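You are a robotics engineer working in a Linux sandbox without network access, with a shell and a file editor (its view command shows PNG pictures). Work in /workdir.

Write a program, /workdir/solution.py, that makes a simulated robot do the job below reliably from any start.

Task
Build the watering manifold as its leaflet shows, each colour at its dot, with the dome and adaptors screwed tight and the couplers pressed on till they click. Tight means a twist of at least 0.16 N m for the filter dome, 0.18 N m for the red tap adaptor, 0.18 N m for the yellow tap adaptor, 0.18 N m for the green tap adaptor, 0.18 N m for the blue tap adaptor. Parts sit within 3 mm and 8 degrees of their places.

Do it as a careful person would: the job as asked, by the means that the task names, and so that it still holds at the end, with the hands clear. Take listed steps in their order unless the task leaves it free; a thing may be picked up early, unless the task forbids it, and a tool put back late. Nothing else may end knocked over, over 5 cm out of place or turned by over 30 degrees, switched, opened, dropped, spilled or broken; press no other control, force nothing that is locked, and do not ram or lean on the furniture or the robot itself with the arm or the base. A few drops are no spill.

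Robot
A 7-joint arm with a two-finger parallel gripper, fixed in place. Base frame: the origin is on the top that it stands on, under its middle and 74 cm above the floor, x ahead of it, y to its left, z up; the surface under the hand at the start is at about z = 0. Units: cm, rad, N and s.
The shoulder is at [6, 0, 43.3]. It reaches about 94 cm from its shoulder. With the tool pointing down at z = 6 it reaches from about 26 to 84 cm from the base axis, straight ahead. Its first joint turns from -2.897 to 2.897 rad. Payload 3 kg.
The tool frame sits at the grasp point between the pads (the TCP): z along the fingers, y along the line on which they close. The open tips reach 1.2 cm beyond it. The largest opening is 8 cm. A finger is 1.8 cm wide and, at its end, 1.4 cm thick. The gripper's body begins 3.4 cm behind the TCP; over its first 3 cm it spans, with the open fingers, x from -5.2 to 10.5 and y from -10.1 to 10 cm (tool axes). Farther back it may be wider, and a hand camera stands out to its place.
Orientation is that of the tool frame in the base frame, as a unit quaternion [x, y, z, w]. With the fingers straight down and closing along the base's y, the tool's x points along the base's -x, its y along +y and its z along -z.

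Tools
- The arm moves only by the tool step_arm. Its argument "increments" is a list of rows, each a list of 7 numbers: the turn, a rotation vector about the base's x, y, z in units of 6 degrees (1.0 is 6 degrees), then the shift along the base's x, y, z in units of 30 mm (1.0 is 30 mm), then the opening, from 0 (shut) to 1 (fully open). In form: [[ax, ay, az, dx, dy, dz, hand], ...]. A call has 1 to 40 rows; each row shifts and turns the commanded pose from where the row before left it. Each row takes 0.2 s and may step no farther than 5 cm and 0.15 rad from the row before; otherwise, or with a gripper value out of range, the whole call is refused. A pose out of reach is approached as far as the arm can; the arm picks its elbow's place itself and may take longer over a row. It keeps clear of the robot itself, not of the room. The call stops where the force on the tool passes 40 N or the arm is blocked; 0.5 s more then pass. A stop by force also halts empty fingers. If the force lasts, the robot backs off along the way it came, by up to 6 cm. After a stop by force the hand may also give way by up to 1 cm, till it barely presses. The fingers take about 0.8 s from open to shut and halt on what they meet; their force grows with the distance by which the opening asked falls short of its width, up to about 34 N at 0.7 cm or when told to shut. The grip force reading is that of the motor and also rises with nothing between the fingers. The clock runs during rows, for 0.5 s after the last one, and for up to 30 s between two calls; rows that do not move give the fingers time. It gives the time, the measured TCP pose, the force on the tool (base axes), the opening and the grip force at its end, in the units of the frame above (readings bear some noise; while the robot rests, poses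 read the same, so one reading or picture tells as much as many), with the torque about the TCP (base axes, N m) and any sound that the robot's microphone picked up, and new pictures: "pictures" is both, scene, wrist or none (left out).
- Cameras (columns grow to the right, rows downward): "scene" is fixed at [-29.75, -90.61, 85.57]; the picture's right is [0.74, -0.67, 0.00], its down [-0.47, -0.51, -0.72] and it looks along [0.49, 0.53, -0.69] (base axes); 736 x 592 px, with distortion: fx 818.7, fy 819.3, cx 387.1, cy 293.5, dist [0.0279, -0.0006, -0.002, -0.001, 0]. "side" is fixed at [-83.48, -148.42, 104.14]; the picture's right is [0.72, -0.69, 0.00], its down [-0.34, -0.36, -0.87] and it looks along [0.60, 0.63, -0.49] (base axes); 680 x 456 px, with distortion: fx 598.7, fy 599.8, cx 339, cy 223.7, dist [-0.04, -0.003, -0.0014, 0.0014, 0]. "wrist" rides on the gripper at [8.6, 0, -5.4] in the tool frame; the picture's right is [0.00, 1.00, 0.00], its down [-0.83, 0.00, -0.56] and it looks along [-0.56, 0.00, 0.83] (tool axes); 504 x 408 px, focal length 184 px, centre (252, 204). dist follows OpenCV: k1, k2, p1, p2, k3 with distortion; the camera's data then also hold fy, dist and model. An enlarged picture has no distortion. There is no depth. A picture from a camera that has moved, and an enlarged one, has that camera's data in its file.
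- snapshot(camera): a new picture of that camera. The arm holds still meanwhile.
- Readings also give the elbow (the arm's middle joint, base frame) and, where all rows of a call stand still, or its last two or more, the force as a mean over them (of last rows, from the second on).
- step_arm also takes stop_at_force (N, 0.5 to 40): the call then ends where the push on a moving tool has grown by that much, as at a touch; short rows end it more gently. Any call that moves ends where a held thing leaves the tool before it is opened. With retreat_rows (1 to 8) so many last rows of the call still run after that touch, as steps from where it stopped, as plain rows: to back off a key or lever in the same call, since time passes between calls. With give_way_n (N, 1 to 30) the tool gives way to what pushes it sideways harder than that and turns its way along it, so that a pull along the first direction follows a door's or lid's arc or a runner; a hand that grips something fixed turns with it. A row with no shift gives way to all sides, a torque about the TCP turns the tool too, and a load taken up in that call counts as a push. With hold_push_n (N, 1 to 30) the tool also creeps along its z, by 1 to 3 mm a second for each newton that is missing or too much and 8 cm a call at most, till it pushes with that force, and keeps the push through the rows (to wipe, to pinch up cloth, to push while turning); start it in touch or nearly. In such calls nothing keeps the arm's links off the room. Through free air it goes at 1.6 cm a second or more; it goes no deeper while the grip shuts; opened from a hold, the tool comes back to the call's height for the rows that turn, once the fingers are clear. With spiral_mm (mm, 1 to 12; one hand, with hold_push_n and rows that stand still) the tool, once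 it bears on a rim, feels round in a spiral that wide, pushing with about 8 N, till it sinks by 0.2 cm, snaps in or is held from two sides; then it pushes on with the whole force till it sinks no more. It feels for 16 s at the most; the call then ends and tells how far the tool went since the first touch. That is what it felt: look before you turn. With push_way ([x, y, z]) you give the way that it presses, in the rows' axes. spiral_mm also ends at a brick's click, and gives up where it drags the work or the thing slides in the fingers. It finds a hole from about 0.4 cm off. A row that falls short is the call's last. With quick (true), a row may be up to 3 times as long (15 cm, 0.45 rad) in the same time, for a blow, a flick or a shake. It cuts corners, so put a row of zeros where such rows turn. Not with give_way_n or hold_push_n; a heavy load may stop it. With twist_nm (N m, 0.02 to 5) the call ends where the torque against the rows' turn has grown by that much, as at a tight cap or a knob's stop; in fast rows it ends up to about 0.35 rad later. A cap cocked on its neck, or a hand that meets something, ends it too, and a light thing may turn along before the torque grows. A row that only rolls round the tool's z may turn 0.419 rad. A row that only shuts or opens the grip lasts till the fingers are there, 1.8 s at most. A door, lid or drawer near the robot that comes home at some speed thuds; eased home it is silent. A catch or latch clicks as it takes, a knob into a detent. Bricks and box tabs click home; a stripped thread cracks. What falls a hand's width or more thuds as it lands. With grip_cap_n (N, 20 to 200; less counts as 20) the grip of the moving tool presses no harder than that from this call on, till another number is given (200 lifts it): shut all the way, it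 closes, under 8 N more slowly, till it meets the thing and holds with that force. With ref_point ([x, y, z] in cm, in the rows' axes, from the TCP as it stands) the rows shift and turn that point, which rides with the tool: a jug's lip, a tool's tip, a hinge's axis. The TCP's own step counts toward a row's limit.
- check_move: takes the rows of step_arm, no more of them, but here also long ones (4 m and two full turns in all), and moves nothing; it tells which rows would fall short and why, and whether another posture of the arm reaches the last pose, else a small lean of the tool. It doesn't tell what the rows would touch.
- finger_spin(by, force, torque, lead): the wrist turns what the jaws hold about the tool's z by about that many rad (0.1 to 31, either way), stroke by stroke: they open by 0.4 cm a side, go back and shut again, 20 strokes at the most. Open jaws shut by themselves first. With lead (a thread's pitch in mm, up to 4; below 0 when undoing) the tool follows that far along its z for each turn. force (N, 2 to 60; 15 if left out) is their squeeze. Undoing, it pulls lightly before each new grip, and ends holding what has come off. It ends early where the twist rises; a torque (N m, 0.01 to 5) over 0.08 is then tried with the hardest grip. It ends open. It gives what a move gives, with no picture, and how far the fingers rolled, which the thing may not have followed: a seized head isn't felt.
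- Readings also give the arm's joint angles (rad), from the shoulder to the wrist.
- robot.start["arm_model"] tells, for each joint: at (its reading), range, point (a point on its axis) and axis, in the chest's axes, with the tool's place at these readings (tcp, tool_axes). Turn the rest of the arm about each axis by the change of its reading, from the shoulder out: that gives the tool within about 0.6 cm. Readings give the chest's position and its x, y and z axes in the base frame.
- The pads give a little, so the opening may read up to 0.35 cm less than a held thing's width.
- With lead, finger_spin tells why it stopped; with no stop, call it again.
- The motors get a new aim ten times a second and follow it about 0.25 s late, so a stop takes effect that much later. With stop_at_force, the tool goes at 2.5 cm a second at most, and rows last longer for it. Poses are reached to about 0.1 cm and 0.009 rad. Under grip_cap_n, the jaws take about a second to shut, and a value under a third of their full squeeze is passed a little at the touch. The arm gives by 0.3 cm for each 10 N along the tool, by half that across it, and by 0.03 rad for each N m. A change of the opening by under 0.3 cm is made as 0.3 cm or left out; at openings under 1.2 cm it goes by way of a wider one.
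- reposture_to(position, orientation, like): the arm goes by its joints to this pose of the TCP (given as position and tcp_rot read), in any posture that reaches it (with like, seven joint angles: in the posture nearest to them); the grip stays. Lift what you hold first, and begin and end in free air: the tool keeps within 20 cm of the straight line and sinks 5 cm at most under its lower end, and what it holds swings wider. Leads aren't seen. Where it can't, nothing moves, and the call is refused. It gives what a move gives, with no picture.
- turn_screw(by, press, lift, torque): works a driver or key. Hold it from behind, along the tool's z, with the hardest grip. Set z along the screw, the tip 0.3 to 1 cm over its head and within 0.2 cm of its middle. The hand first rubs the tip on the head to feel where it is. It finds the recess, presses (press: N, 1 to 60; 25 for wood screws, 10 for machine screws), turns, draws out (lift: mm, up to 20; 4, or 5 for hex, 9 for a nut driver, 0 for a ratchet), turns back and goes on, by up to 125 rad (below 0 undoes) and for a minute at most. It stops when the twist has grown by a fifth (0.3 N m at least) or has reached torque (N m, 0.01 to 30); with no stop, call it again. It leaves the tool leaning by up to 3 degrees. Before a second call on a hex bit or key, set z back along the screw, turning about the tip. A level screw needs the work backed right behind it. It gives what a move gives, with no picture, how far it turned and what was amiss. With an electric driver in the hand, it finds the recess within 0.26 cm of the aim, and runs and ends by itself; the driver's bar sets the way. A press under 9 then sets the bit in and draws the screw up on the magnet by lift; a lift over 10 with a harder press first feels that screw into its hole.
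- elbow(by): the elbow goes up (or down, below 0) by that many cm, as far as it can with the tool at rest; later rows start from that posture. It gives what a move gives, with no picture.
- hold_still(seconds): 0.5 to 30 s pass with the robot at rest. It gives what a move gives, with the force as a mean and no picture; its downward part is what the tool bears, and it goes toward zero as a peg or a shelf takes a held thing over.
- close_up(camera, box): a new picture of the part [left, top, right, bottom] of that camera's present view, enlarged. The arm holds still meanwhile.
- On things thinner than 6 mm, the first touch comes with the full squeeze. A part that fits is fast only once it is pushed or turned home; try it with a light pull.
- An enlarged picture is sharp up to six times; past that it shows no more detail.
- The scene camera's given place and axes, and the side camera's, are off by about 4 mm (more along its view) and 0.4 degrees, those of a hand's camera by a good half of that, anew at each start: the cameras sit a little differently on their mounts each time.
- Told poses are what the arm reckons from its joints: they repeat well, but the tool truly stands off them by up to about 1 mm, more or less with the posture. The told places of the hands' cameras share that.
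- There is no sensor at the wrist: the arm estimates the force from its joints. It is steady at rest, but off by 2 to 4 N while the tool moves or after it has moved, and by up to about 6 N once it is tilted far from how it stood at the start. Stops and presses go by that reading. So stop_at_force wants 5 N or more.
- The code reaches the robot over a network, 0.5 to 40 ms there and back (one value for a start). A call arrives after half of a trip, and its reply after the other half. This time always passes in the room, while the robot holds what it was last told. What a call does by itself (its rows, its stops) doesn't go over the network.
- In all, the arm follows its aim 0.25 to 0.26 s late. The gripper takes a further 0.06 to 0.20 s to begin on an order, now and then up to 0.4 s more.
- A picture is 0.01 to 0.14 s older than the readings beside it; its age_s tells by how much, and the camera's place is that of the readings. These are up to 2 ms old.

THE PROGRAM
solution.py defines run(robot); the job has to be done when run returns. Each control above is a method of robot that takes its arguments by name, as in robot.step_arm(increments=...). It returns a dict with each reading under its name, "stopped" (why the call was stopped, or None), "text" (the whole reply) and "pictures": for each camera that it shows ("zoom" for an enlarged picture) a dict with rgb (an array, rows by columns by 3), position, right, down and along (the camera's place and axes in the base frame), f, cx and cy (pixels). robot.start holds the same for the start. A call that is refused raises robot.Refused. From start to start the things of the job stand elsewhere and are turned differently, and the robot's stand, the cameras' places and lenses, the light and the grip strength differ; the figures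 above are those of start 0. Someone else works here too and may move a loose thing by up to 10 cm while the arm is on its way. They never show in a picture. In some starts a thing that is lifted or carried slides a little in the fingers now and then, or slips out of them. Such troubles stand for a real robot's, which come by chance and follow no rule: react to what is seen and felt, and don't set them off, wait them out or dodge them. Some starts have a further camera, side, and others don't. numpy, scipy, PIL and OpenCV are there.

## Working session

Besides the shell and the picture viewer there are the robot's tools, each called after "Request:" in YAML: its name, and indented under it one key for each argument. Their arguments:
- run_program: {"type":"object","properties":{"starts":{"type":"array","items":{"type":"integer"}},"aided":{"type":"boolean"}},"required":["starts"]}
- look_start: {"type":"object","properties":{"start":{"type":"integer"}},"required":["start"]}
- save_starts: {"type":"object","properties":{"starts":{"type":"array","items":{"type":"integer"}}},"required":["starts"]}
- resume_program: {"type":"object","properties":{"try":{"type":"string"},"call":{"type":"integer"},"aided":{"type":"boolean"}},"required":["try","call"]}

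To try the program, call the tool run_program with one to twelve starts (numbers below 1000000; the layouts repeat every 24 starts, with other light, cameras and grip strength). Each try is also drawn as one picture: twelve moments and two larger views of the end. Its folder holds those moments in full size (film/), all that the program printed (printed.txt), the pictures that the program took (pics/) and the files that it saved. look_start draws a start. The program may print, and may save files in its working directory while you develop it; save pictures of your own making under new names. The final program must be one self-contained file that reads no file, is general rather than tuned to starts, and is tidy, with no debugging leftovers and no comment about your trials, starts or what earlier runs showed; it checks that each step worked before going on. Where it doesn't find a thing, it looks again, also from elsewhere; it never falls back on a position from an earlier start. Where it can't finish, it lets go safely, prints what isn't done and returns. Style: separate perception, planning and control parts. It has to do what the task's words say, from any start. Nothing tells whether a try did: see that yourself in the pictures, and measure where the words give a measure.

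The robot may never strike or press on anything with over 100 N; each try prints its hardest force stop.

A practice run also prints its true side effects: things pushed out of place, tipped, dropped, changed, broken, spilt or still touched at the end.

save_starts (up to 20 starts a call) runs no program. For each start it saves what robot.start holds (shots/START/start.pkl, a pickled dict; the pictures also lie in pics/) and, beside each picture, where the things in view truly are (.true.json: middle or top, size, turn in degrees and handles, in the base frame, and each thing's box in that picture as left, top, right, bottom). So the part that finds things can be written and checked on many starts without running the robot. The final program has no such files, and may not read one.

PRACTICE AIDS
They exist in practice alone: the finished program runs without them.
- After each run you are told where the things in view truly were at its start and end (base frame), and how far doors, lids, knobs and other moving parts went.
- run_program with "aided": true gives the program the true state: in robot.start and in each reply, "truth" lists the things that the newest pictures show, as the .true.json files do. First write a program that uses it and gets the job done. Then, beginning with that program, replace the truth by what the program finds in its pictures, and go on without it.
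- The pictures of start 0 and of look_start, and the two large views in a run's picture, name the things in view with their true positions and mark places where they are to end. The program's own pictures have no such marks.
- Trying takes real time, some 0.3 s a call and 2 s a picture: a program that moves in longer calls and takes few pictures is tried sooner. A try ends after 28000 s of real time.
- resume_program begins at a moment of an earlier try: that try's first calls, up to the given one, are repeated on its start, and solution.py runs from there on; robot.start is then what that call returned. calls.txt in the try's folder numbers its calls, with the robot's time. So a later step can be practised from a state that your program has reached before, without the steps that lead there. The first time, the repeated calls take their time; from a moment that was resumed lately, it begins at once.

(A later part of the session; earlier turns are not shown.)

View /workdir/dev/m2.png

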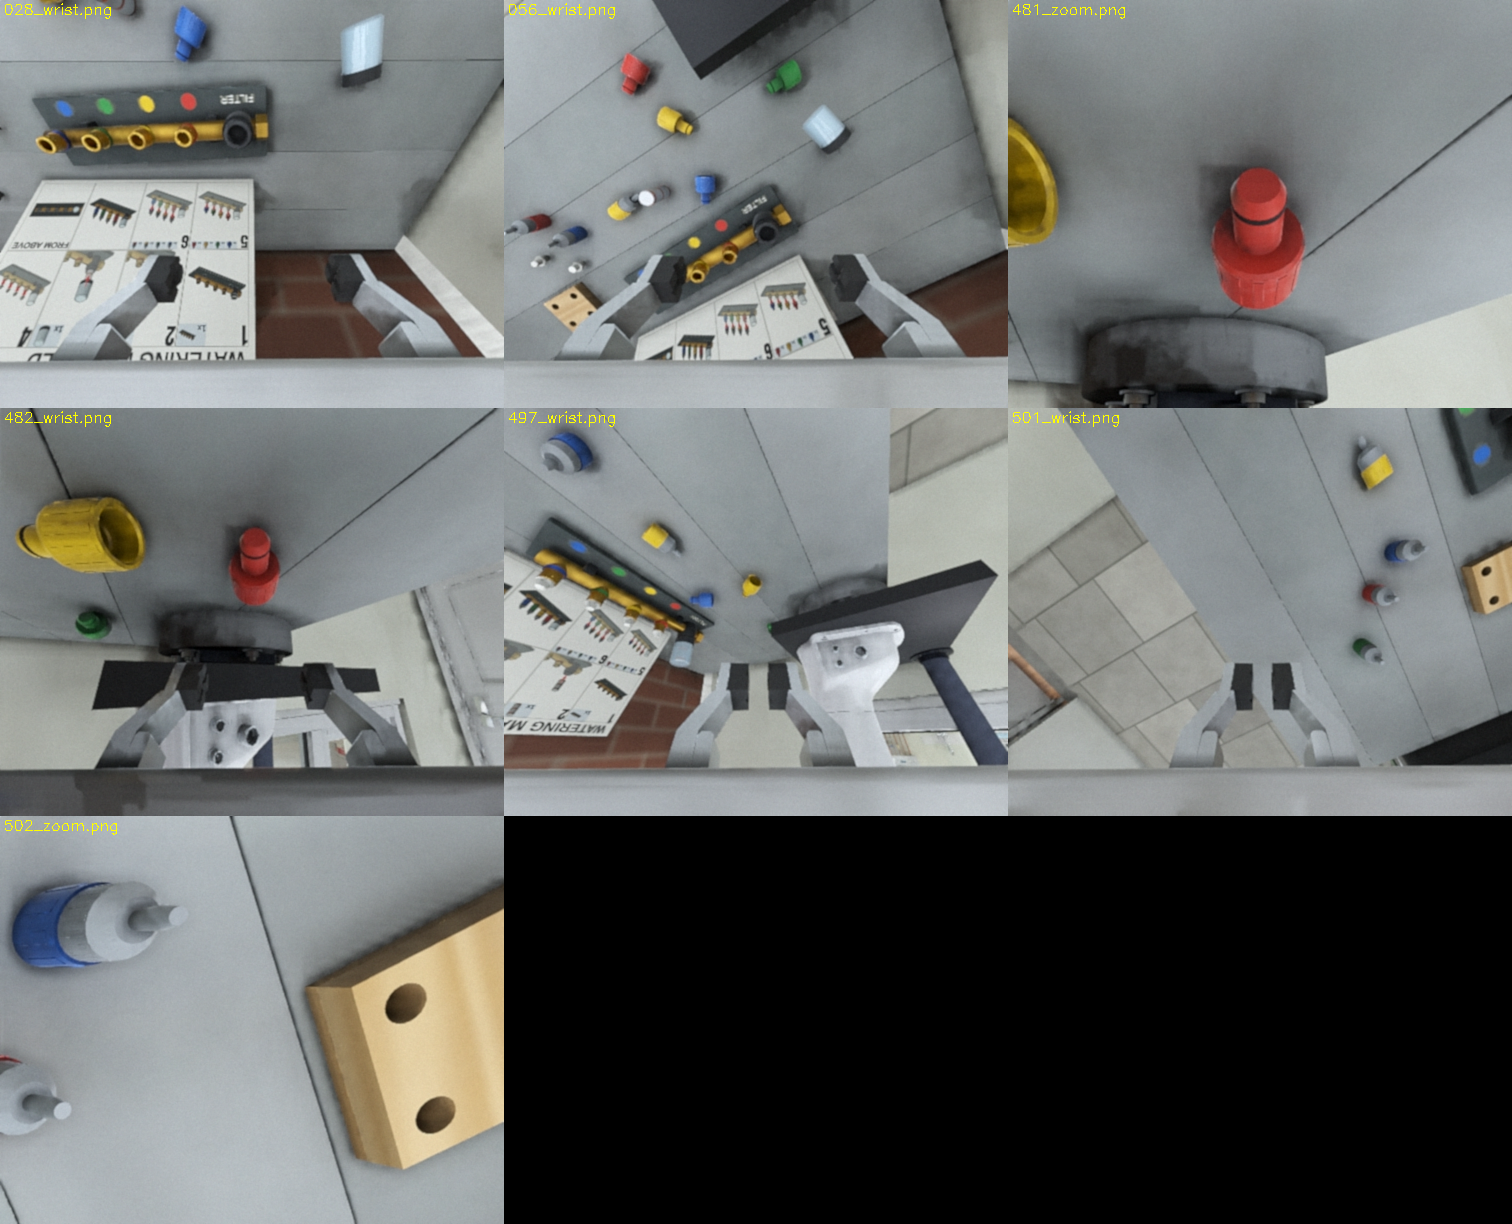

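```bash
cd /workdir; sed -n 1500,1960p solution.py
```

```text
@dataclass
class Visit:
    """A pose of the tool down among the things, with the pose and posture above from which it is reached."""
    tool: np.ndarray
    hover: np.ndarray
    joints: np.ndarray
    cost: float

    @property
    def lift(self):
        return self.hover[:3, 3] - self.tool[:3, 3]


@dataclass
class Move:
    """How a part is picked up, and where it is set down; nowhere if it goes on to its seat."""
    part: Part
    opening: float
    pick: Visit
    place: Visit = None


class Planner:
    """Chooses what the hand does, from what is known of the world."""

    def __init__(self, kinematics, eyes, world):
        self.kinematics, self.eyes, self.world = kinematics, eyes, world
        self.whim = 0.0     # how much say chance has, so that what has failed is not tried over and over
        self.chance = np.random.default_rng(0)

    def whims(self, count):
        return self.whim * self.chance.random(count)

    def way(self, start, goal, opening, load=None):
        """Postures from start to goal, above whatever may lie on the bench unseen."""
        layer = replace(BENCH_TOP, margin=6.0 if load is None else 0.5)
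        way = self.kinematics.way(start, goal, self.world.solids(), layer, opening, load)
        if way is None:
            raise NoWay('there is no free way for the arm')
        return way

    def reachable(self, strokes, costs, solids, near, pull=0.15, roll=0.0):
        """Visits for those strokes of tool poses, from hover to goal, that the arm can make; the best first."""
        order, visits = np.argsort(costs)[:np.isfinite(costs).sum()], []
        for start in range(0, len(order), 60):
            batch = order[start:start + 60]
            if visits and visits[0].cost < costs[batch[0]] + 0.5:
                break
            joints, strains = self.kinematics.solve(strokes[batch], solids, near, pull, roll)
            visits += [Visit(stroke[-1], stroke[0], postures_along[0], cost) for stroke, postures_along, cost
                       in zip(strokes[batch], joints, costs[batch] + strains) if np.isfinite(cost)]
            visits.sort(key=lambda visit: visit.cost)
        return visits

    def look(self, target, distance, joints, side=None, outline=ring(2.0, 0, 8)):
        """A posture from which the hand camera sees a place, if asked from about a compass side; or None."""
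        leans, bearings, distances, yaws = np.array(list(product(
            np.radians((0, -20, 20, -40, 40)), np.radians((5, 20, 35)), (distance, distance + 7), YAWS[::2]))).T
        turns = spin(Z, yaws) @ DOWN @ spin(Y, leans)
        sights = distances[:, None] * (spin(Y, -bearings) @ Z) + self.eyes.mount[:3, 3]
        tools = pose(turns, target - (turns @ sights[..., None])[..., 0])
        eyes = (tools @ self.eyes.mount)[:, :3, 3]
        costs = (2 * leans) ** 2 + (4 * (angle_between(eyes - target, Z) - 0.4)) ** 2 + 0.1 * (distances - distance)
        costs += self.whims(len(costs)) / 2
        if side is not None:
            costs += 2 * wrapped(yaws + np.pi - side) ** 2
        solids = self.world.solids()
        blockers = [solid for solid in [self.world.leaflet()] + self.world.pipework() + BODY
                    if solid.distance(target + outline).min() > 0]
        costs += 12 * hidden(eyes[:, None], target + outline, blockers).mean(axis=1)
        room = hand_clearance(tools, FULL_OPENING, solids + BODY + [replace(BENCH_TOP, margin=6.0)])
        visits = self.reachable(tools[:, None], np.where((room > 3) & (costs < 14), costs, np.inf), solids, joints, 0.4)
        return visits[0].joints if visits else None

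    def descents(self, grasps, part, near, picking):
        """Visits to those tool poses that the open hand can come down to, straight down or along its fingers."""
        solids, least = self.world.solids(without=part), 0.35 if self.whim < 1 else 0.2
        keep = np.flatnonzero(np.isfinite(grasps.costs))
        for opening in (grasps.opening, round(2 * part.shape.radius, 1) if part else 0.0):
            keep = keep[hand_clearance(grasps.tools[keep], opening, solids + BODY) > least]
        tools, costs = grasps.tools[keep], grasps.costs[keep] + self.whims(len(keep))
        backs = tools[:, :3, 2] / tools[:, 2:3, 2]
        slanted = np.linalg.norm(backs, axis=1) > 1.04
        lifts = LIFT * np.vstack([np.tile(Z, (len(tools), 1)), backs[slanted]])
        tools, costs = np.concatenate([tools, tools[slanted]]), np.r_[costs, costs[slanted] + 1.0]
        ways = shifted(tools[:, None], np.linspace(1, 0, 5)[:, None] * lifts[:, None])
        room = hand_clearance(ways, grasps.opening, solids + BODY).min(axis=1)
        costs = np.where(room > least, costs + cramped(room), np.inf)
        if picking:
            costs += self.lifting_cost(part, ways, grasps.opening, solids + BODY)
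        return self.reachable(ways[:, [0, -1]], costs, solids, near, pull=0.15 if picking else 0.4)

    def low_hover(self, visit, opening):
        """The visit with its hover at half the height if there is room, so that a part that slips does not fall far."""
        solids, hover = self.world.solids(), (visit.tool + visit.hover) / 2
        joints = self.kinematics.nearest(visit.joints, hover, solids)
        near = joints is not None and np.abs(joints - visit.joints).max() < 0.4
        roomy = hand_clearance(hover, opening, solids + BODY) > 1.5
        return replace(visit, hover=hover, joints=joints) if near and roomy else visit

    def lifting_cost(self, part, ways, opening, solids):
        """Infinite where the hand would strike the part or the part something else; high where it is out of sight."""
        hull = carry(part.pose, part.shape.hull)
        lifts = ways[:, :, None, :3, 3] - ways[:, -1:, None, :3, 3]
        room = clearance((hull + lifts).reshape(-1, *hull.shape), solids).reshape(ways.shape[:2])
        free = ((room.min(axis=1) > np.minimum(room[:, -1] - 0.1, 0.5))
                & (hand_clearance(ways[:, :-1], opening, part.solids()).min(axis=1) > 0.25))
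        eyes = (ways[:, 0] @ self.eyes.mount)[:, None, :3, 3]
        return np.where(free, 5 * hidden(eyes, hull, solids).mean(axis=1), np.inf)

    def move_for(self, part, joints):
        """The move that brings a part nearest to its seat: onto it, upright, or to a better place; or None."""
        if part.tilt < UPRIGHT:
            grasps = top_grasps(part)
            picks = self.descents(grasps, part, joints, picking=True)
            if picks:
                return Move(part, grasps.opening, picks[0])
        return self.move_aside(part, joints)

    def move_aside(self, part, joints, away_from=None):
        """The move that sets a part down at a free place, as nearly upright as one grasp can; or None."""
        for grasps in chain(side_grasps(part), skew_grasps(part)):
            for pick in self.descents(grasps, part, joints, picking=True)[:2]:
                place = self.place_for(part, grasps, pick, away_from)
                if place:
                    return Move(part, grasps.opening, pick, place)
        return None

    def free_places(self, part, joints, away_from):
        """Places on the bench with room for a part, and their costs; the best first."""
        world = self.world
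        spots = level_grid(world.bench, (-44, -42), (44.1, -3), 2.5, 0.0).reshape(-1, 3)
        room = np.min([solid.distance(spots + z * Z) for solid in world.solids(without=part) + BODY for z in (1, 7)],
                      axis=0) - part.shape.length / 2
        reach = np.linalg.norm((spots - SHOULDER)[:, :2], axis=1)
        costs = (cramped(room, 6.0) + np.square(np.maximum(np.abs(reach - 46) - 8, 0) / 6) + self.whims(len(spots))
                 + 0.04 * np.linalg.norm(spots - tool_pose(joints)[:3, 3], axis=1)
                 + 0.02 * np.linalg.norm(spots - world.manifold[:3, 3], axis=1))
        usable = (room > 1.5) & (away_from is None or np.linalg.norm(spots - away_from, axis=1) > 18)
        order = np.argsort(np.where(usable, costs, np.inf))[:usable.sum()]
        return spots[order], costs[order]

    def place_for(self, part, grasps, pick, away_from=None):
        """A visit that sets a part down where its next grasp is easy, or None."""
        put = setting_down(part, pick.tool, grasps.tilt)
        onward = next_grasps(replace(part, pose=put @ inverse(pick.tool) @ part.pose))
        spots, costs = self.free_places(part, pick.joints, away_from)
        for batch in (slice(0, 24, 3), slice(24, 96, 8), slice(96, None, 16)):
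            frames = pose(spin(Z, YAWS), spots[batch, None]).reshape(-1, 4, 4)
            prospects = np.minimum(self.prospects(frames[:, None] @ onward, part), 12 if batch.stop is None else np.inf)
            places = Grasps(frames @ put, np.repeat(costs[batch], len(YAWS)) + prospects, grasps.opening)
            visits = self.descents(places, part, pick.joints, picking=False)
            if visits:
                return visits[0]
        return None

    def prospects(self, tools, part):
        """For each row of tool poses, the cost of the easiest."""
        flat, solids = tools.reshape(-1, 4, 4), self.world.solids(without=part)
        room = hand_clearance(flat, open_for(part.shape), solids + BODY)
        costs = np.where(room > 1.2, cramped(room, 3.0), np.inf)
        costs[room > 1.2] += 1.5 * self.kinematics.solve(flat[room > 1.2, None], solids)[1]
        return costs.reshape(tools.shape[:2]).min(axis=1)

    def leaflet_push(self, part, joints):
        """Where the shut fingers start, and their stroke, to slide the leaflet from a part; None if that is no help."""
        world, face = self.world, leaflet_face(self.world.foot)
        side = np.sign(carry(inverse(face), part.middle)[0])
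        way, inward = LEAFLET_LEEWAY + side * world.slid[0, 3], -side * face[:3, 0]
        roomier = Planner(self.kinematics, self.eyes, world.with_leaflet_slid(-side * way))
        if way < 1 or not roomier.move_for(part, joints):
            return None
        tips = carry(face, [(side * (LEAFLET_WIDTH / 2 + 3), y, -1.3) for y in (5, 8, 11)])
        turns = SLANTS[SLANTS[:, :, 2] @ face[:3, 2] < -0.5]
        tools = pose(turns, tips[:, None] - FINGERTIP * turns[:, :, 2]).reshape(-1, 4, 4)
        room = hand_clearance(shifted(tools, (way + 2) * inward), 0.0,
                              world.with_leaflet_slid(-side * (way + 2)).solids() + BODY)
        costs = np.where(room > 0.5, cramped(room) + 0.1 * tools[:, 2, 3] + height_cost(tools, 0.0), np.inf)
        starts = self.descents(Grasps(tools, costs, 0.0), None, joints, picking=False)
        if not starts:
            return None
        gap = hand_clearance(starts[0].tool, 0.0, [replace(world.leaflet(), margin=0.0)])
        return starts[0], (gap + way) * inward

    def seat_visit(self, seat, joints):
        """The way down onto a seat, with room for a whole stroke if it is screwed, from a hover that shows the dots.

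        The hover is turned against the pose on the seat by as much as that takes."""
        world, solids = self.world, self.world.solids(without=seat)
        tools = top_grasps(world.on_seat(seat)).tools
        hovers = shifted(tools, (max(world.tallest(), seat.mouth) + 2.0 - seat.home) * Z)
        stroke = STROKE if seat.fastening == 'screw' else 0.0
        room = hand_clearance(tools[:, None] @ pose(spin(Z, np.linspace(0, stroke, 13))), release_for(seat.shape),
                              solids + BODY).min(axis=1)
        dots = np.array([len(self.dots_in_view(hover, seat.shape)) for hover in hovers])
        turns = wrapped(YAWS[:, None] - YAWS)
        usable = (dots >= 2) & (turns > -0.01) & (turns < stroke + 0.01)
        views = np.where(usable, 0.7 * (4 - dots) + 0.2 * turns, np.inf)
        costs = np.where(room > 0.15, cramped(room, 1.2) + views.min(axis=1), np.inf) + self.whims(len(tools))
        visits = self.reachable(np.stack([hovers, tools], axis=1), costs, solids, joints, roll=stroke + 0.3)
        if not visits:
            raise Trouble('the hand cannot get at the seat')
        best = np.abs(tools - visits[0].tool).sum(axis=(1, 2)).argmin()
        posture = visits[0].joints + np.eye(7)[6] * turns[best, views[best].argmin()]
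        return replace(visits[0], hover=tool_pose(posture), joints=posture)

    def dots_in_view(self, tool, shape):
        """The numbers of the dots that the hand camera sees whole while the hand holds a part from above."""
        view = self.eyes.expected(tool)
        held = Part(shape, None, tool @ pose(DOWN, (0, 0, shape.hold)))
        rims = carry(self.world.manifold, DOTS[:, None] + ring(DOT_RADIUS + 0.3, 0.05, 8))
        blockers = held.solids(0.2) + hand_solids(tool, 2 * shape.radius) + self.world.pipework()
        return np.flatnonzero((view.shows(rims, 4) & ~hidden(view.eye, rims, blockers)).all(axis=1))


# ======================================================================================
# Control
# ======================================================================================

ROW_TIME = 0.2
ROW_SHIFT = 3.0
ROW_TURN = np.radians(6)
STILL = np.zeros(6)


def line_rows(start, goal, speed):
    """Rows that lead straight from one pose to another."""
    shift, turn = goal[:3, 3] - start[:3, 3], turn_between(start, goal)
    count = min(int(max(np.linalg.norm(shift) / (speed * ROW_TIME), np.linalg.norm(turn) / 0.1)) + 1, 40)
    return [np.r_[turn / ROW_TURN, shift / ROW_SHIFT] / count] * count


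def roll_rows(tool, angle):
    """Rows that only roll the tool round its own z."""
    count = int(abs(angle) / 0.27) + 1
    return [np.r_[tool[:3, 2] * angle / ROW_TURN, 0, 0, 0] / count] * count


class Driver:
    """Moves the arm and the fingers, and keeps the newest readings."""

    def __init__(self, robot):
        self.robot = robot
        self.sounds = ''
        self.note(robot.start)
        self.opening = self.width

    def note(self, reply, aim=None):
        """Take in a reply; `aim` is the commanded pose, from which the next rows count."""
        self.reply = reply
        self.sounds += str(reply.get('heard') or '')
        self.tool = pose(Rotation.from_quat(reply['tcp_rot']).as_matrix(), reply['position'])
        self.joints = np.array(reply['joint angles'], float)
        self.force = np.array(reply.get('mean force', reply['force']), float)
        self.twist = float(reply['wrist_torque'][2])
        self.width = float(reply['width'])
        self.aim = aim if aim is not None and not reply['stopped'] else self.tool
        return reply['stopped']

    def step(self, rows, aim, openings=None, **options):
        """Run rows, at the present opening or at one for each; returns why they were stopped, or None."""
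        openings = openings or [self.opening] * len(rows)
        self.opening = openings[-1]
        increments = np.column_stack([rows, np.clip(np.array(openings) / FULL_OPENING, 0, 1)])
        try:
            return self.note(self.robot.step_arm(increments=increments.tolist(), **options), aim)
        except self.robot.Refused as refusal:
            raise Trouble(f'a move was refused: {refusal}') from None

    def rest(self, rows=1):
        self.step([STILL] * rows, self.aim)

    def set_opening(self, opening, **options):
        self.step([STILL], self.aim, [opening], **options)

    def move(self, goal, speed=10.0, **options):
        shift = goal[:3, 3] - self.aim[:3, 3]
        stopped = self.step(line_rows(self.aim, goal, speed), goal, **options)
        if stopped and "on the row's line" in self.reply['text']:
            self.aim = shifted(goal, unit(shift) * ((self.tool[:3, 3] - goal[:3, 3]) @ unit(shift)))
        return stopped

    def roll(self, angle, **options):
        return self.step(roll_rows(self.aim, angle), self.aim @ pose(spin(Z, angle)), **options)

    def follow(self, way, longest_turn=1.6, longest_shift=np.inf):
        """Go through postures, in legs short enough to stay close to the checked way."""
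        for start, goal in zip([self.joints] + way, way):
            shift = Kinematics.length(tool_pose(np.linspace(start, goal, 12))[:, :2, 3])
            legs = int(max(np.abs(goal - start).max() / longest_turn, shift / longest_shift)) + 1
            postures_along = np.linspace(start, goal, legs + 1)
            for leg in zip(postures_along, postures_along[1:]):
                stopped = self.go_by_joints(*leg)
                if stopped:
                    raise Trouble(f'the arm was stopped on its way: {stopped}')

    def go_by_joints(self, start, goal):
        """Where the arm will not take the goal's posture, the tool goes the same way in postures of its choice."""
        tool = tool_pose(goal)
        try:
            return self.note(self.robot.reposture_to(
                position=tool[:3, 3].tolist(), like=goal.tolist(),
                orientation=Rotation.from_matrix(tool[:3, :3]).as_quat().tolist()), tool)
        except self.robot.Refused:
            tools = tool_pose(np.linspace(start, goal, int(np.abs(goal - start).max() / 0.25) + 2)[1:])
            return next(filter(None, map(self.move, tools)), None)


class Hand(Driver):
    """What the robot does by feel."""

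    TOUCH = 6.0         # N
    GIVE = 0.03         # cm a newton along the tool; half of that across it
    PITCH = 0.2         # of the threads
    STROKES_HOME = 12   # that it takes to run a part down its thread

    def __init__(self, robot):
        super().__init__(robot)
        self.held = None    # the part in the fingers, in the tool's frame
        self.taken_at = 0.0  # the width at which it was taken

    def take(self, part):
        self.held, self.taken_at = part, self.width

    def has_slid(self):
        return abs(self.width - self.taken_at) > 0.3

    def travel(self, planner, joints):
        """Go to a posture; with a part in short legs, so that it is not flung if it slips."""
        load = self.held and carry(self.held.pose, self.held.shape.hull)
        longest_turn, longest_shift = (0.5, 4.0) if self.held else (1.6, np.inf)
        try:
            self.follow(planner.way(self.joints, joints, round(self.width, 1), load), longest_turn, longest_shift)
            self.rest()
        finally:
            self.check_hold()

    def go(self, goal, speed=10.0):
        """A straight move on which nothing should be met."""
        stopped = self.move(goal, speed)
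        self.check_hold()
        if stopped:
            raise Trouble(f'the hand was stopped: {stopped}')

    def rise(self, height):
        self.go(shifted(self.aim, max(height - self.aim[2, 3], 0) * Z))

    def check_hold(self):
        if self.held and (self.width < 0.4 or 'left the tool' in str(self.reply['stopped'])):
            self.held = None
            raise Trouble('the part slipped out of the fingers')

    def touch(self, goal, expected=0.0):
        """Move gently till something is met, within `expected` of the goal if all is well. Returns the way left."""
        left = np.inf
        while self.move(goal, 2.5, stop_at_force=self.TOUCH):
            self.check_hold()
            before, left = left, np.linalg.norm(goal[:3, 3] - self.tool[:3, 3])
            if left < expected or before - left < 0.25:
                return left
        self.check_hold()
        return 0.0

    def shut_on(self, shape):
        self.set_opening(0.0, grip_cap_n=shape.squeeze)
        self.await_grip(shape)

    def await_grip(self, shape):
        for _ in range(2):
            if self.width > 2 * shape.radius + 0.1:
                self.rest(3)

    def let_go(self, opening):
        self.held = None
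        self.set_opening(opening)

    def regrip(self, tool, shape):
        """Open, move and roll to a pose nearby, and take hold of the part there."""
        self.held = None
        angle = turn_between(self.aim, tool) @ tool[:3, 2]
        rows = [STILL] + line_rows(self.aim, tool @ pose(spin(Z, -angle)), 4.0) + roll_rows(tool, angle) + [STILL] * 2
        self.step(rows, tool, [release_for(shape)] * (len(rows) - 1) + [0.0], grip_cap_n=shape.squeeze)
        self.await_grip(shape)
        if np.abs(inverse(tool) @ self.tool - pose()).max() > 0.4 or not shape.fits_grip(self.width):
            raise Trouble('the fingers do not find the part on its seat')

    def feel_for_bore(self, reach_mm):
        self.step([STILL] * 3, None, hold_push_n=8.0, spiral_mm=reach_mm)
        self.check_hold()

    def press(self, until):
        """Push down in steps, yielding sideways, till `until` holds or the push is as hard as the arm allows."""
        self.rest(2)
        idle, push, start = self.force, 0.0, self.aim
        while not until(push) and push < 33 and (np.abs(self.aim - start)[:3, 3] < (0.6, 0.6, 3)).all():
            sideways = (self.force - idle) * (1, 1, 0) * self.GIVE / 3
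            if self.move(shifted(self.aim, sideways - min(0.2, (36 - push) * self.GIVE) * Z)):
                break
            push = self.force[2] - idle[2]
        self.move(self.tool)

    def shove(self):
        """A push that ends at the arm's own force limit."""
        self.move(shifted(self.aim, -2.5 * Z), 0.6)
        self.move(self.tool)

    def resists_pull(self):
        self.rest(2)
        start, idle = self.aim, self.force
        self.move(shifted(start, 14 * self.GIVE * Z))
        self.rest(2)
        pull = idle[2] - self.force[2]
        self.move(start)
        return pull > 7

    def screw(self, home, seat):
        """Run a part down its thread and on till the fingers slip on it; whether the twist then shows it tight.

        `home` is the tool's pose at the start of a stroke once the part is home."""
        self.let_go(release_for(seat.shape))
        if np.linalg.norm((self.tool - self.aim)[:3, 3]) > 0.15:
            self.aim = self.tool
        idle, twists = [], []
        for count in range(self.STROKES_HOME + 10):
            left = max(self.STROKES_HOME - count - 1, 0) * STROKE * self.PITCH / (2 * np.pi)
            self.regrip(shifted(home, left * Z), seat.shape)
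            if count < self.STROKES_HOME:
                self.roll(STROKE, twist_nm=0.5)
                idle.append(self.twist)
                continue
            for _ in range(6):
                self.roll(STROKE / 6)
                twists.append(self.twist - np.median(idle))
                if len(twists) >= 9 and np.mean(twists[-9:]) > seat.twist and max(twists[-9:]) > 1.5 * seat.twist:
                    return True
        return False


# ======================================================================================
# The job
# ======================================================================================

SURE = 0.38         # the least match at which a fit is believed
SURVEY = ((-28, -8), (-28, -30), (0, -30), (28, -30), (28, -8))


def first_sight(robot, eyes, hand, kinematics):
    """A rough world, from the start's pictures or else from a look all round."""
    views = [View.of(picture) for picture in robot.start['pictures'].values()]
    for roll in (None, *np.linspace(kinematics.low[6] + 0.3, kinematics.high[6] - 0.3, 5)):
        if roll is not None:
            hand.follow([np.r_[hand.joints[:6], roll]])
            hand.rest()
            views = eyes.fixed() + [eyes.wide()]
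        manifold = find_manifold(views)
        if manifold is not None:
            return World(manifold, find_leaflet(views, manifold))
    raise Trouble('the manifold is nowhere to be seen')
```

```bash
cd /workdir; sed -n 1960,2402p solution.py
```

```text
class Scout:
    """Takes the camera round and keeps the world up to date."""

    def __init__(self, eyes, hand, planner):
        self.eyes, self.hand, self.planner, self.world = eyes, hand, planner, planner.world
        self.wides, self.grey, self.surveyed = [], None, False

    def go_look(self, target, distance, **options):
        """Bring the camera over a place; whether that could be done."""
        joints = self.planner.look(target, distance, self.hand.joints, **options)
        if joints is not None:
            with suppress(NoWay):
                self.hand.travel(self.planner, joints)
                return True
        return False

    def learn_manifold(self):
        """Read the dots from several sides: that gives the seats and the error in the camera's told pose."""
        world = self.world
        for distance in (22, 27, 32, 24, 29):
            wides, closes = zip(*self.views_of_dots(distance))
            votes, sightings = np.zeros((len(DOTS), len(COLOURS))), []
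            for view in closes:
                found = find_dots(view, world.manifold, 0.8)
                for number, colour, _ in found:
                    votes[number, COLOURS.index(colour)] += 1
                rims = carry(world.manifold, DOTS[:, None] + ring(DOT_RADIUS + 0.1, 0.05, 12))
                covered = hidden(view.eye, rims, world.pipework()[1:]).any(axis=1)
                sightings.append([(number, pixel) for number, _, pixel in found if not covered[number]])
            colours = [COLOURS[best] for best in votes.argmax(axis=1)]
            if sum(map(len, sightings)) < 8 or len(set(colours)) < len(DOTS) or not votes.any(axis=1).all():
                continue
            manifold, error, misfit = fit_camera_error(world.manifold, closes, sightings)
            if misfit < 0.1:
                world.manifold, world.seats, self.eyes.error = manifold, seats_in_order(colours), error
                self.wides = [replace(view, camera=view.camera @ error) for view in wides]
                beside = carry(manifold, [(x, y, 0) for x in range(-20, 21) for y in (-9, -7.5, 7.5, 9)])
                self.grey = usual_grey(np.array([view.colours(beside) for view in self.wides]))
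                return
        raise Trouble('the dots on the manifold cannot be read')

    def learn_bench(self):
        """Find the leaflet, which tells where the bench and its walls are."""
        world, views = self.world, self.wides + self.eyes.fixed()
        world.bench = find_leaflet(views, world.manifold)
        world.bench = find_leaflet(views + self.views_of_leaflet(), world.manifold)

    def follow_leaflet(self):
        world = self.world
        world.slid = inverse(world.bench) @ find_leaflet(self.views_of_leaflet() + self.eyes.fixed(), world.manifold)

    def views_of_leaflet(self):
        foot = self.world.foot
        return [self.eyes.wide() for x in (-LEAFLET_WIDTH / 2, LEAFLET_WIDTH / 2)
                if self.go_look(carry(foot, (x, -5, 0)), 36, side=yaw_of(foot) - np.pi / 2)]

    def views_of_dots(self, distance):
        """A wide and an enlarged view of the dots from each side, keeping track of the manifold."""
        world, views = self.world, []
        for side in (-1.57, -2.9, -0.25, 1.57):
            middle = carry(world.manifold, DOTS.mean(axis=0))
            if not self.go_look(middle, distance, side=yaw_of(world.manifold) + side, outline=ring(1, 0.3, 4)):
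                continue
            wide = self.eyes.wide()
            seen = find_manifold([wide])
            if seen is not None:
                frames = [world.manifold] + [seen @ flat_pose(count * OUTLET_SPACING, 0, 0) for count in (0, -1, 1)]
                world.manifold = max(frames, key=lambda frame: len(find_dots(wide, frame, 0.5)))
            views.append((wide, self.eyes.close(self.hand.tool, carry(world.manifold, DOTS.mean(axis=0)), 12.5)))
        if not views:
            raise Trouble('the manifold is out of reach')
        return views

    def check_manifold(self, shape):
        """Fit the manifold to the dots under the hand; returns how far it has moved, infinity if that is unsure."""
        def way_to(frame):
            return np.linalg.norm(carry(frame, DOTS) - carry(before, DOTS), axis=1).max()

        world, view = self.world, self.eyes.wide()
        before, colours = world.manifold, [seat.colour for seat in world.seats[-len(DOTS):]]
        for attempt in range(2):
            numbers = self.planner.dots_in_view(self.hand.tool, shape)
            sightings = [(number, pixel) for number, colour, pixel in find_dots(view, world.manifold, 0.5)
                         if number in numbers and colour == colours[number]]
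            if len(sightings) >= 2:
                manifold, misfit = fit_manifold(world.manifold, view, sightings)
                if misfit < 0.1:
                    world.manifold = manifold
                    return way_to(manifold)
            seen = find_manifold([view] + (self.eyes.fixed() if attempt else []), colours)
            world.manifold = before if seen is None else seen
        if way_to(world.manifold) < 2.5:
            world.manifold = before
        return np.inf

    def examine(self, place, shapes, colour, known=None):
        """Look closely at a place, and note the part that is there, if any."""
        world, hand = self.world, self.hand
        others = [part for part in world.loose if np.linalg.norm((part.middle - place)[:2]) > 2.2]
        props = replace(world, loose=others).solids() + BODY
        solids, view = props + hand_solids(hand.tool, hand.width), self.eyes.close(hand.tool, place, 6.5)
        stances = [(shape, tilt, world.level_at(place)) for shape in shapes for tilt in shape.rests]
        part = identify(view, place, stances, colour, solids, known.axis if known else Z)
        missed = [shape for shape in shapes if self.surveyed and world.lacks(shape, colour)]
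        if 0.1 < part.match < 0.5 and missed and min(prop.distance(place) for prop in props) < 4:
            stances = list(product(missed, range(0, 181, 15), {0.0, world.level_at(place, reach=3.0)}))
            leaning = identify(view, place, stances, colour, solids, known.axis if known else Z)
            part = leaning if leaning.match > part.match + 0.12 else part
        if part.match < (SURE / 2 if known and part.lies_like(known) else SURE):
            part = known and by_outline(view, known, solids)
        if not part or not part.beyond_doubt and clearance(carry(part.pose, [part.shape.hull]), props) < -2.0:
            return None
        if part.shape is INSERT and np.sin(part.tilt) < UPRIGHT and np.linalg.norm(view.eye - part.middle) < 20:
            part = right_way_up(view, part, solids)
        world.note(part)
        return part

    def recheck(self, part):
        """A known part as it is seen now, unless it is hidden from here; it is forgotten if it is gone."""
        eye, solids = self.eyes.expected(self.hand.tool).eye, self.world.solids(without=part)
        if hidden(eye, carry(part.pose, part.shape.hull), solids).mean() > 0.6:
            return part
        self.world.forget(part)
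        return self.examine(part.middle, (part.shape,), part.colour, known=part)

    def take_stock(self, near=None):
        """Note the parts in view that are not known yet, and look again at the known ones near a place."""
        world = self.world
        overview = Overview(self.eyes.wide(), world)
        block, whole = overview.block() or (None, False)
        if block and (whole or not world.block):
            world.block = block
        for part in list(world.loose) if near is not None else ():
            in_view = overview.view.shows(carry(part.pose, part.shape.hull), 5).all()
            if part in world.loose and in_view and np.linalg.norm((part.middle - near)[:2]) < 13:
                self.recheck(part)
        for spot in overview.spots():
            shapes = [shape for shape in spot.shapes if any(
                seat.shape is shape and seat.colour == spot.colour and not seat.filled for seat in world.seats)]
            if shapes and not any(part.beyond_doubt and overview.explains(part, spot) for part in world.loose):
                self.examine(spot.place, shapes, spot.colour)

    def survey(self):
        for x, y in SURVEY:
            if self.go_look(carry(self.world.bench, (x, y, 0)), 36):
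                self.take_stock()
        self.surveyed = True
        self.search(self.world.all_known, carry(self.world.bench, (0, -20, 0)))

    def look_round(self, place, side=None):
        if self.go_look(np.array([*place[:2], 1.5]), 30, side=side):
            self.take_stock(near=place)

    def search(self, found, near):
        """Look over the bench, outwards from a place, till `found` holds."""
        world = self.world
        places = level_grid(world.bench, (-42, -48), (43, 9), 14, 0.0).reshape(-1, 3)
        places = places[np.min([solid.distance(places + 8 * Z) for solid in STAND + [world.leaflet()]], axis=0) > 2]
        places = np.vstack([places, carry(world.manifold, list(product((-12, 0, 12), (-5, 5), [0])))])
        looks = [(near, 2.1 * count + self.planner.whim) for count in range(3)]
        looks += [(place, None) for place in sorted(places, key=lambda place: np.linalg.norm(place - near))]
        for place, side in looks:
            if found():
                return
            self.look_round(place, side)

    def in_hand(self):
        """The held part, in the tool's frame, as it is seen to sit between the pads."""
        hand, held = self.hand, self.hand.held
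        view = self.eyes.close(hand.tool, carry(hand.tool, held.middle), held.shape.length / 2 + 1.8)
        return fit_in_hand(view, hand.tool, held, hand.width, self.grey)

    def height_over_seat(self, seat):
        """How far above its home the part on a seat is seen to be; 0 if it cannot be made out."""
        hand, part = self.hand, self.world.on_seat(seat)
        view = self.eyes.close(hand.tool, part.middle, part.shape.length / 2 + 2.5)
        seen = fit_on_seat(view, part, self.world.solids(without=seat) + hand_solids(hand.tool, hand.width), self.grey)
        return (seen.middle[2] - part.middle[2]) * (seen.match > SURE)


class Builder:
    """Fills the seats step by step, and starts a part afresh whenever something goes wrong."""

    TROUBLES = 8        # that a seat may give before it is given up
    MOVES = 6           # of a part before it is on its seat

    def __init__(self, hand, planner, scout):
        self.hand, self.planner, self.scout, self.world = hand, planner, scout, planner.world
        self.last_seen = self.world.manifold[:3, 3]

    def prepare(self):
        """Learn where everything is; by other ways if the arm is stopped or something cannot be made out."""
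        for step in (self.scout.learn_manifold, self.scout.learn_bench, self.scout.survey):
            for troubles in range(3):
                self.planner.whim = 2.0 * troubles
                try:
                    step()
                    break
                except Trouble:
                    if troubles == 2:
                        raise
                    self.hand.rise(self.hand.tool[2, 3] + LIFT)

    def build(self):
        for _, step in groupby(self.world.seats, key=lambda seat: seat.shape):
            waiting = [(seat, 0) for seat in step if not seat.done]
            while waiting:
                seat, troubles = waiting.pop(0)
                self.planner.whim = 0.7 * troubles
                try:
                    self.fill(seat)
                except Trouble as trouble:
                    if troubles >= self.TROUBLES:
                        raise Trouble(f'{seat}: {trouble}') from None
                    self.recover()
                    others_first = troubles % 3 + trouble.weight >= 3
                    waiting.insert(len(waiting) * others_first, (seat, troubles + trouble.weight))

    def fill(self, seat):
        hand = self.hand
        if not seat.filled:
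            self.fetch(seat)
        visit = self.approach(seat)
        home, hover = self.world.on_seat(seat).pose[:3, 3], visit.hover[2, 3]
        grip = pose(visit.tool[:3, :3], home + seat.shape.hold * Z)
        hand.sounds = ''
        if seat.filled:
            self.reach_for(seat, grip, hover)
        else:
            hand.held = self.scout.in_hand()
            if hand.has_slid() or angle_between(hand.held.axis, -Z) > 0.3:
                raise Trouble('the part has shifted in the fingers')
            self.lower(seat, standing_at(home, hand.held, grip), hover)
            grip = grip @ pose(position=(inverse(grip) @ hand.tool)[1, 3] * Y)
        fast = self.fasten(seat, grip)
        hand.let_go(release_for(seat.shape))
        hand.rise(hover + 1)
        if not fast or self.scout.height_over_seat(seat) > 0.7:
            raise Trouble('the part is not home')
        seat.done = True

    def fetch(self, seat):
        """Get a part for this seat into the fingers, upright and held from above."""
        for _ in range(self.MOVES):
            move = self.next_move(seat)
            if self.pick(move):
                if not move.place:
                    return
                self.set_down(move.place, move.opening)
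        raise Trouble('the part cannot be stood up')

    def next_move(self, seat):
        """The next move of a part for this seat, or else of a neighbour that is in its way."""
        wary = self.planner.whim > 2
        self.scout.search(lambda: any(part.beyond_doubt or not wary for part in self.world.parts_for(seat)),
                          self.last_seen)
        parts = self.world.parts_for(seat)
        if not parts:
            raise Lost('the part is nowhere to be seen')
        goal = self.world.on_seat(seat).middle
        parts.sort(key=lambda part: (not part.beyond_doubt, np.linalg.norm(part.middle - goal)))
        moves = (self.planner.move_for(part, self.hand.joints) for part in parts)
        place = parts[0].middle
        neighbours = sorted(self.world.loose, key=lambda part: np.linalg.norm(part.middle - place))[1:4]
        clearing = (self.planner.move_aside(part, self.hand.joints, away_from=place) for part in neighbours
                    if np.linalg.norm(part.middle - place) < 16)
        move = next(filter(None, chain(moves, clearing)), None)
        if move is None and self.make_room(parts[0]):
            move = self.planner.move_for(parts[0], self.hand.joints)
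        self.last_seen = move.part.middle if move else place
        if move is None:
            raise Trouble('the part cannot be grasped')
        return move

    def make_room(self, part):
        """Slide the leaflet a little aside if it is what keeps the hand from a part; whether it is."""
        hand, push = self.hand, self.planner.leaflet_push(part, self.hand.joints)
        if push:
            start, stroke = push
            hand.let_go(0.0)
            hand.travel(self.planner, start.joints)
            if not hand.touch(start.tool):
                hand.touch(shifted(start.tool, stroke))
                hand.go(start.tool)
            hand.go(start.hover)
            self.scout.follow_leaflet()
        return bool(push)

    def pick(self, move):
        """Take up a part; False if it turns out not to lie as planned."""
        hand, planned = self.hand, move.part
        hand.let_go(move.opening)
        hand.travel(self.planner, move.pick.joints)
        part = self.scout.recheck(planned)
        if not (part and part.lies_like(planned)):
            return False
        turn = np.arcsin(np.cross(planned.axis, part.axis)[2] / max(np.sin(part.tilt) ** 2, 0.5))
        tool = pose(spin(Z, turn), part.middle) @ shifted(move.pick.tool, -planned.middle)
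        lift = move.pick.lift
        hand.go(shifted(tool, 0.85 * lift))
        if hand.touch(tool, expected=0.3) > 0.3:
            hand.go(shifted(tool, lift))
            raise Trouble('the hand met something on its way down')
        hand.shut_on(part.shape)
        on_its_head = not move.place and part.shape is INSERT and INSERT_FOOT < hand.width < INSERT_FOOT + 0.25
        if on_its_head:
            part.pose = part.turned_over().pose
        if on_its_head or hand.width < 0.4 or not (move.place or part.shape.fits_grip(hand.width)):
            hand.let_go(move.opening)
            hand.go(shifted(tool, lift))
            raise Trouble('the fingers did not get the right hold of the part')
        self.world.loose = [other for other in self.world.loose if not (other is part or other.is_twin_of(part))]
        held = inverse(hand.tool) @ part.pose
        hand.take(replace(part, pose=shifted(held, -carry(held, part.shape.middle)[1] * Y)))
        hand.go(shifted(tool, self.planner.low_hover(move.pick, move.opening).lift if move.place else lift), speed=6.0)
        return True

    def set_down(self, visit, opening):
        hand = self.hand
        hand.travel(self.planner, self.planner.low_hover(visit, opening).joints)
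        if hand.touch(shifted(visit.tool, -0.8 * Z), expected=1.3) > 2.3 and not hand.has_slid():
            hand.go(visit.hover)
            raise Trouble('the part met something on its way down')
        hand.check_hold()
        part = replace(hand.held, pose=hand.tool @ hand.held.pose)
        heading = np.arctan2(part.axis[1], part.axis[0])
        self.world.loose.append(replace(part, pose=part.shape.resting(part.middle, part.nearest_rest, heading)))
        hand.let_go(opening)
        hand.go(shifted(hand.aim, visit.lift))

    def approach(self, seat):
        """Go over a seat, and follow the manifold if it has been moved."""
        for _ in range(4):
            visit = self.planner.seat_visit(seat, self.hand.joints)
            self.hand.travel(self.planner, visit.joints)
            if self.scout.check_manifold(seat.shape) < 1.0:
                return visit
        raise Trouble('the dots cannot be made out')

    def reach_for(self, seat, grip, hover):
        """Take hold again of a part that is on its seat."""
        hand = self.hand
        hand.let_go(open_for(seat.shape))
        tool = shifted(grip, max(self.scout.height_over_seat(seat), 0) * Z)
        hand.go(shifted(tool, (hover - tool[2, 3]) * Z))
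        if hand.touch(tool, expected=0.3) > 0.3:
            raise Trouble('the hand met something on its way down')
        hand.shut_on(seat.shape)
        if not seat.shape.fits_grip(hand.width):
            seat.filled = False
            raise Trouble('the part is not on its seat')

    def lower(self, seat, tool, hover):
        """Bring the held part into its bore or onto its thread; `tool` is the pose in which it would be home."""
        hand = self.hand

        def height():
            return seat.home + hand.tool[2, 3] - tool[2, 3]

        hand.go(shifted(tool, (hover - tool[2, 3]) * Z))
        hand.go(shifted(tool, (seat.mouth + 1.0 - seat.home) * Z))
        hand.touch(shifted(tool, -0.5 * Z), expected=seat.entered - seat.home + 0.5)
        for reach in (4.0, 6.0):
            if seat.entered < height() < seat.mouth + 0.5:
                hand.feel_for_bore(reach)
        if height() > seat.entered or np.linalg.norm((hand.tool - tool)[:2, 3]) > 0.8:
            hand.rise(hover)
            raise Trouble('the part does not go in')
        seat.filled, hand.held = True, None

    def fasten(self, seat, grip):
        """Screw or press home the part on a seat; whether that was felt to work."""
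        hand = self.hand
        if seat.fastening == 'screw':
            return hand.screw(grip, seat)
        if seat.fastening == 'press':
            on_flange = grip[2, 3] - 0.12
            hand.press(until=lambda push: push > 12)
            hand.set_opening(seat.shape.girth + 0.45)
            hand.press(until=lambda push: push > 30)
            if hand.tool[2, 3] > on_flange:
                hand.shove()
            return hand.tool[2, 3] < on_flange + 0.1
        if seat.fastening == 'click':
            hand.press(until=lambda push: 'snap' in hand.sounds)
            if 'snap' not in hand.sounds:
                hand.shove()
            return 'snap' in hand.sounds or hand.resists_pull()
        return True

    def put_away(self):
        """Set down whatever the hand holds, at a free place."""
        hand = self.hand
        if hand.held:
            part = replace(hand.held, pose=hand.tool @ hand.held.pose)
            grasps = Grasps(hand.tool[None], np.zeros(1), open_for(part.shape), part.nearest_rest)
            place = self.planner.place_for(part, grasps, Visit(hand.tool, hand.tool, hand.joints, 0.0))
            if place:
                self.set_down(place, grasps.opening)

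    def recover(self):
        """Get the hand free and clear, and see how things lie where it was."""
        hand = self.hand
        if hand.held is None and hand.opening == 0:
            self.last_seen = hand.tool[:3, 3]
        with suppress(Trouble):
            self.free_hand()
            self.scout.look_round(self.last_seen)

    def free_hand(self):
        hand = self.hand
        for _ in range(4):
            try:
                self.put_away()
            except Trouble:
                self.last_seen = hand.tool[:3, 3]
            self.planner.whim += 1.0 * bool(hand.held)
        if hand.held:
            self.last_seen = hand.tool[:3, 3]
            hand.touch(shifted(hand.aim, -hand.aim[2, 3] * Z))
        hand.let_go(hand.opening or min(hand.width + 1.0, FULL_OPENING))
        hand.rise(min(hand.tool[2, 3] + LIFT, self.world.tallest() + 3))


def run(robot):
    hand, builder = Hand(robot), None
    eyes, kinematics = Eyes(robot, hand.tool), Kinematics(robot.start['arm_model'])
    try:
        hand.rise(36)
        planner = Planner(kinematics, eyes, first_sight(robot, eyes, hand, kinematics))
        builder = Builder(hand, planner, Scout(eyes, hand, planner))
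        builder.prepare()
        builder.build()
        print('The manifold is built.')
    except Trouble as trouble:
        left = [str(seat) for seat in builder.world.seats if not seat.done] if builder else []
        print(f'Stopped, because {trouble}. Not done: {", ".join(left) or "everything"}.')
        if builder:
            with suppress(Trouble):
                builder.free_hand()
    with suppress(Trouble):
        hand.rise(26)
```

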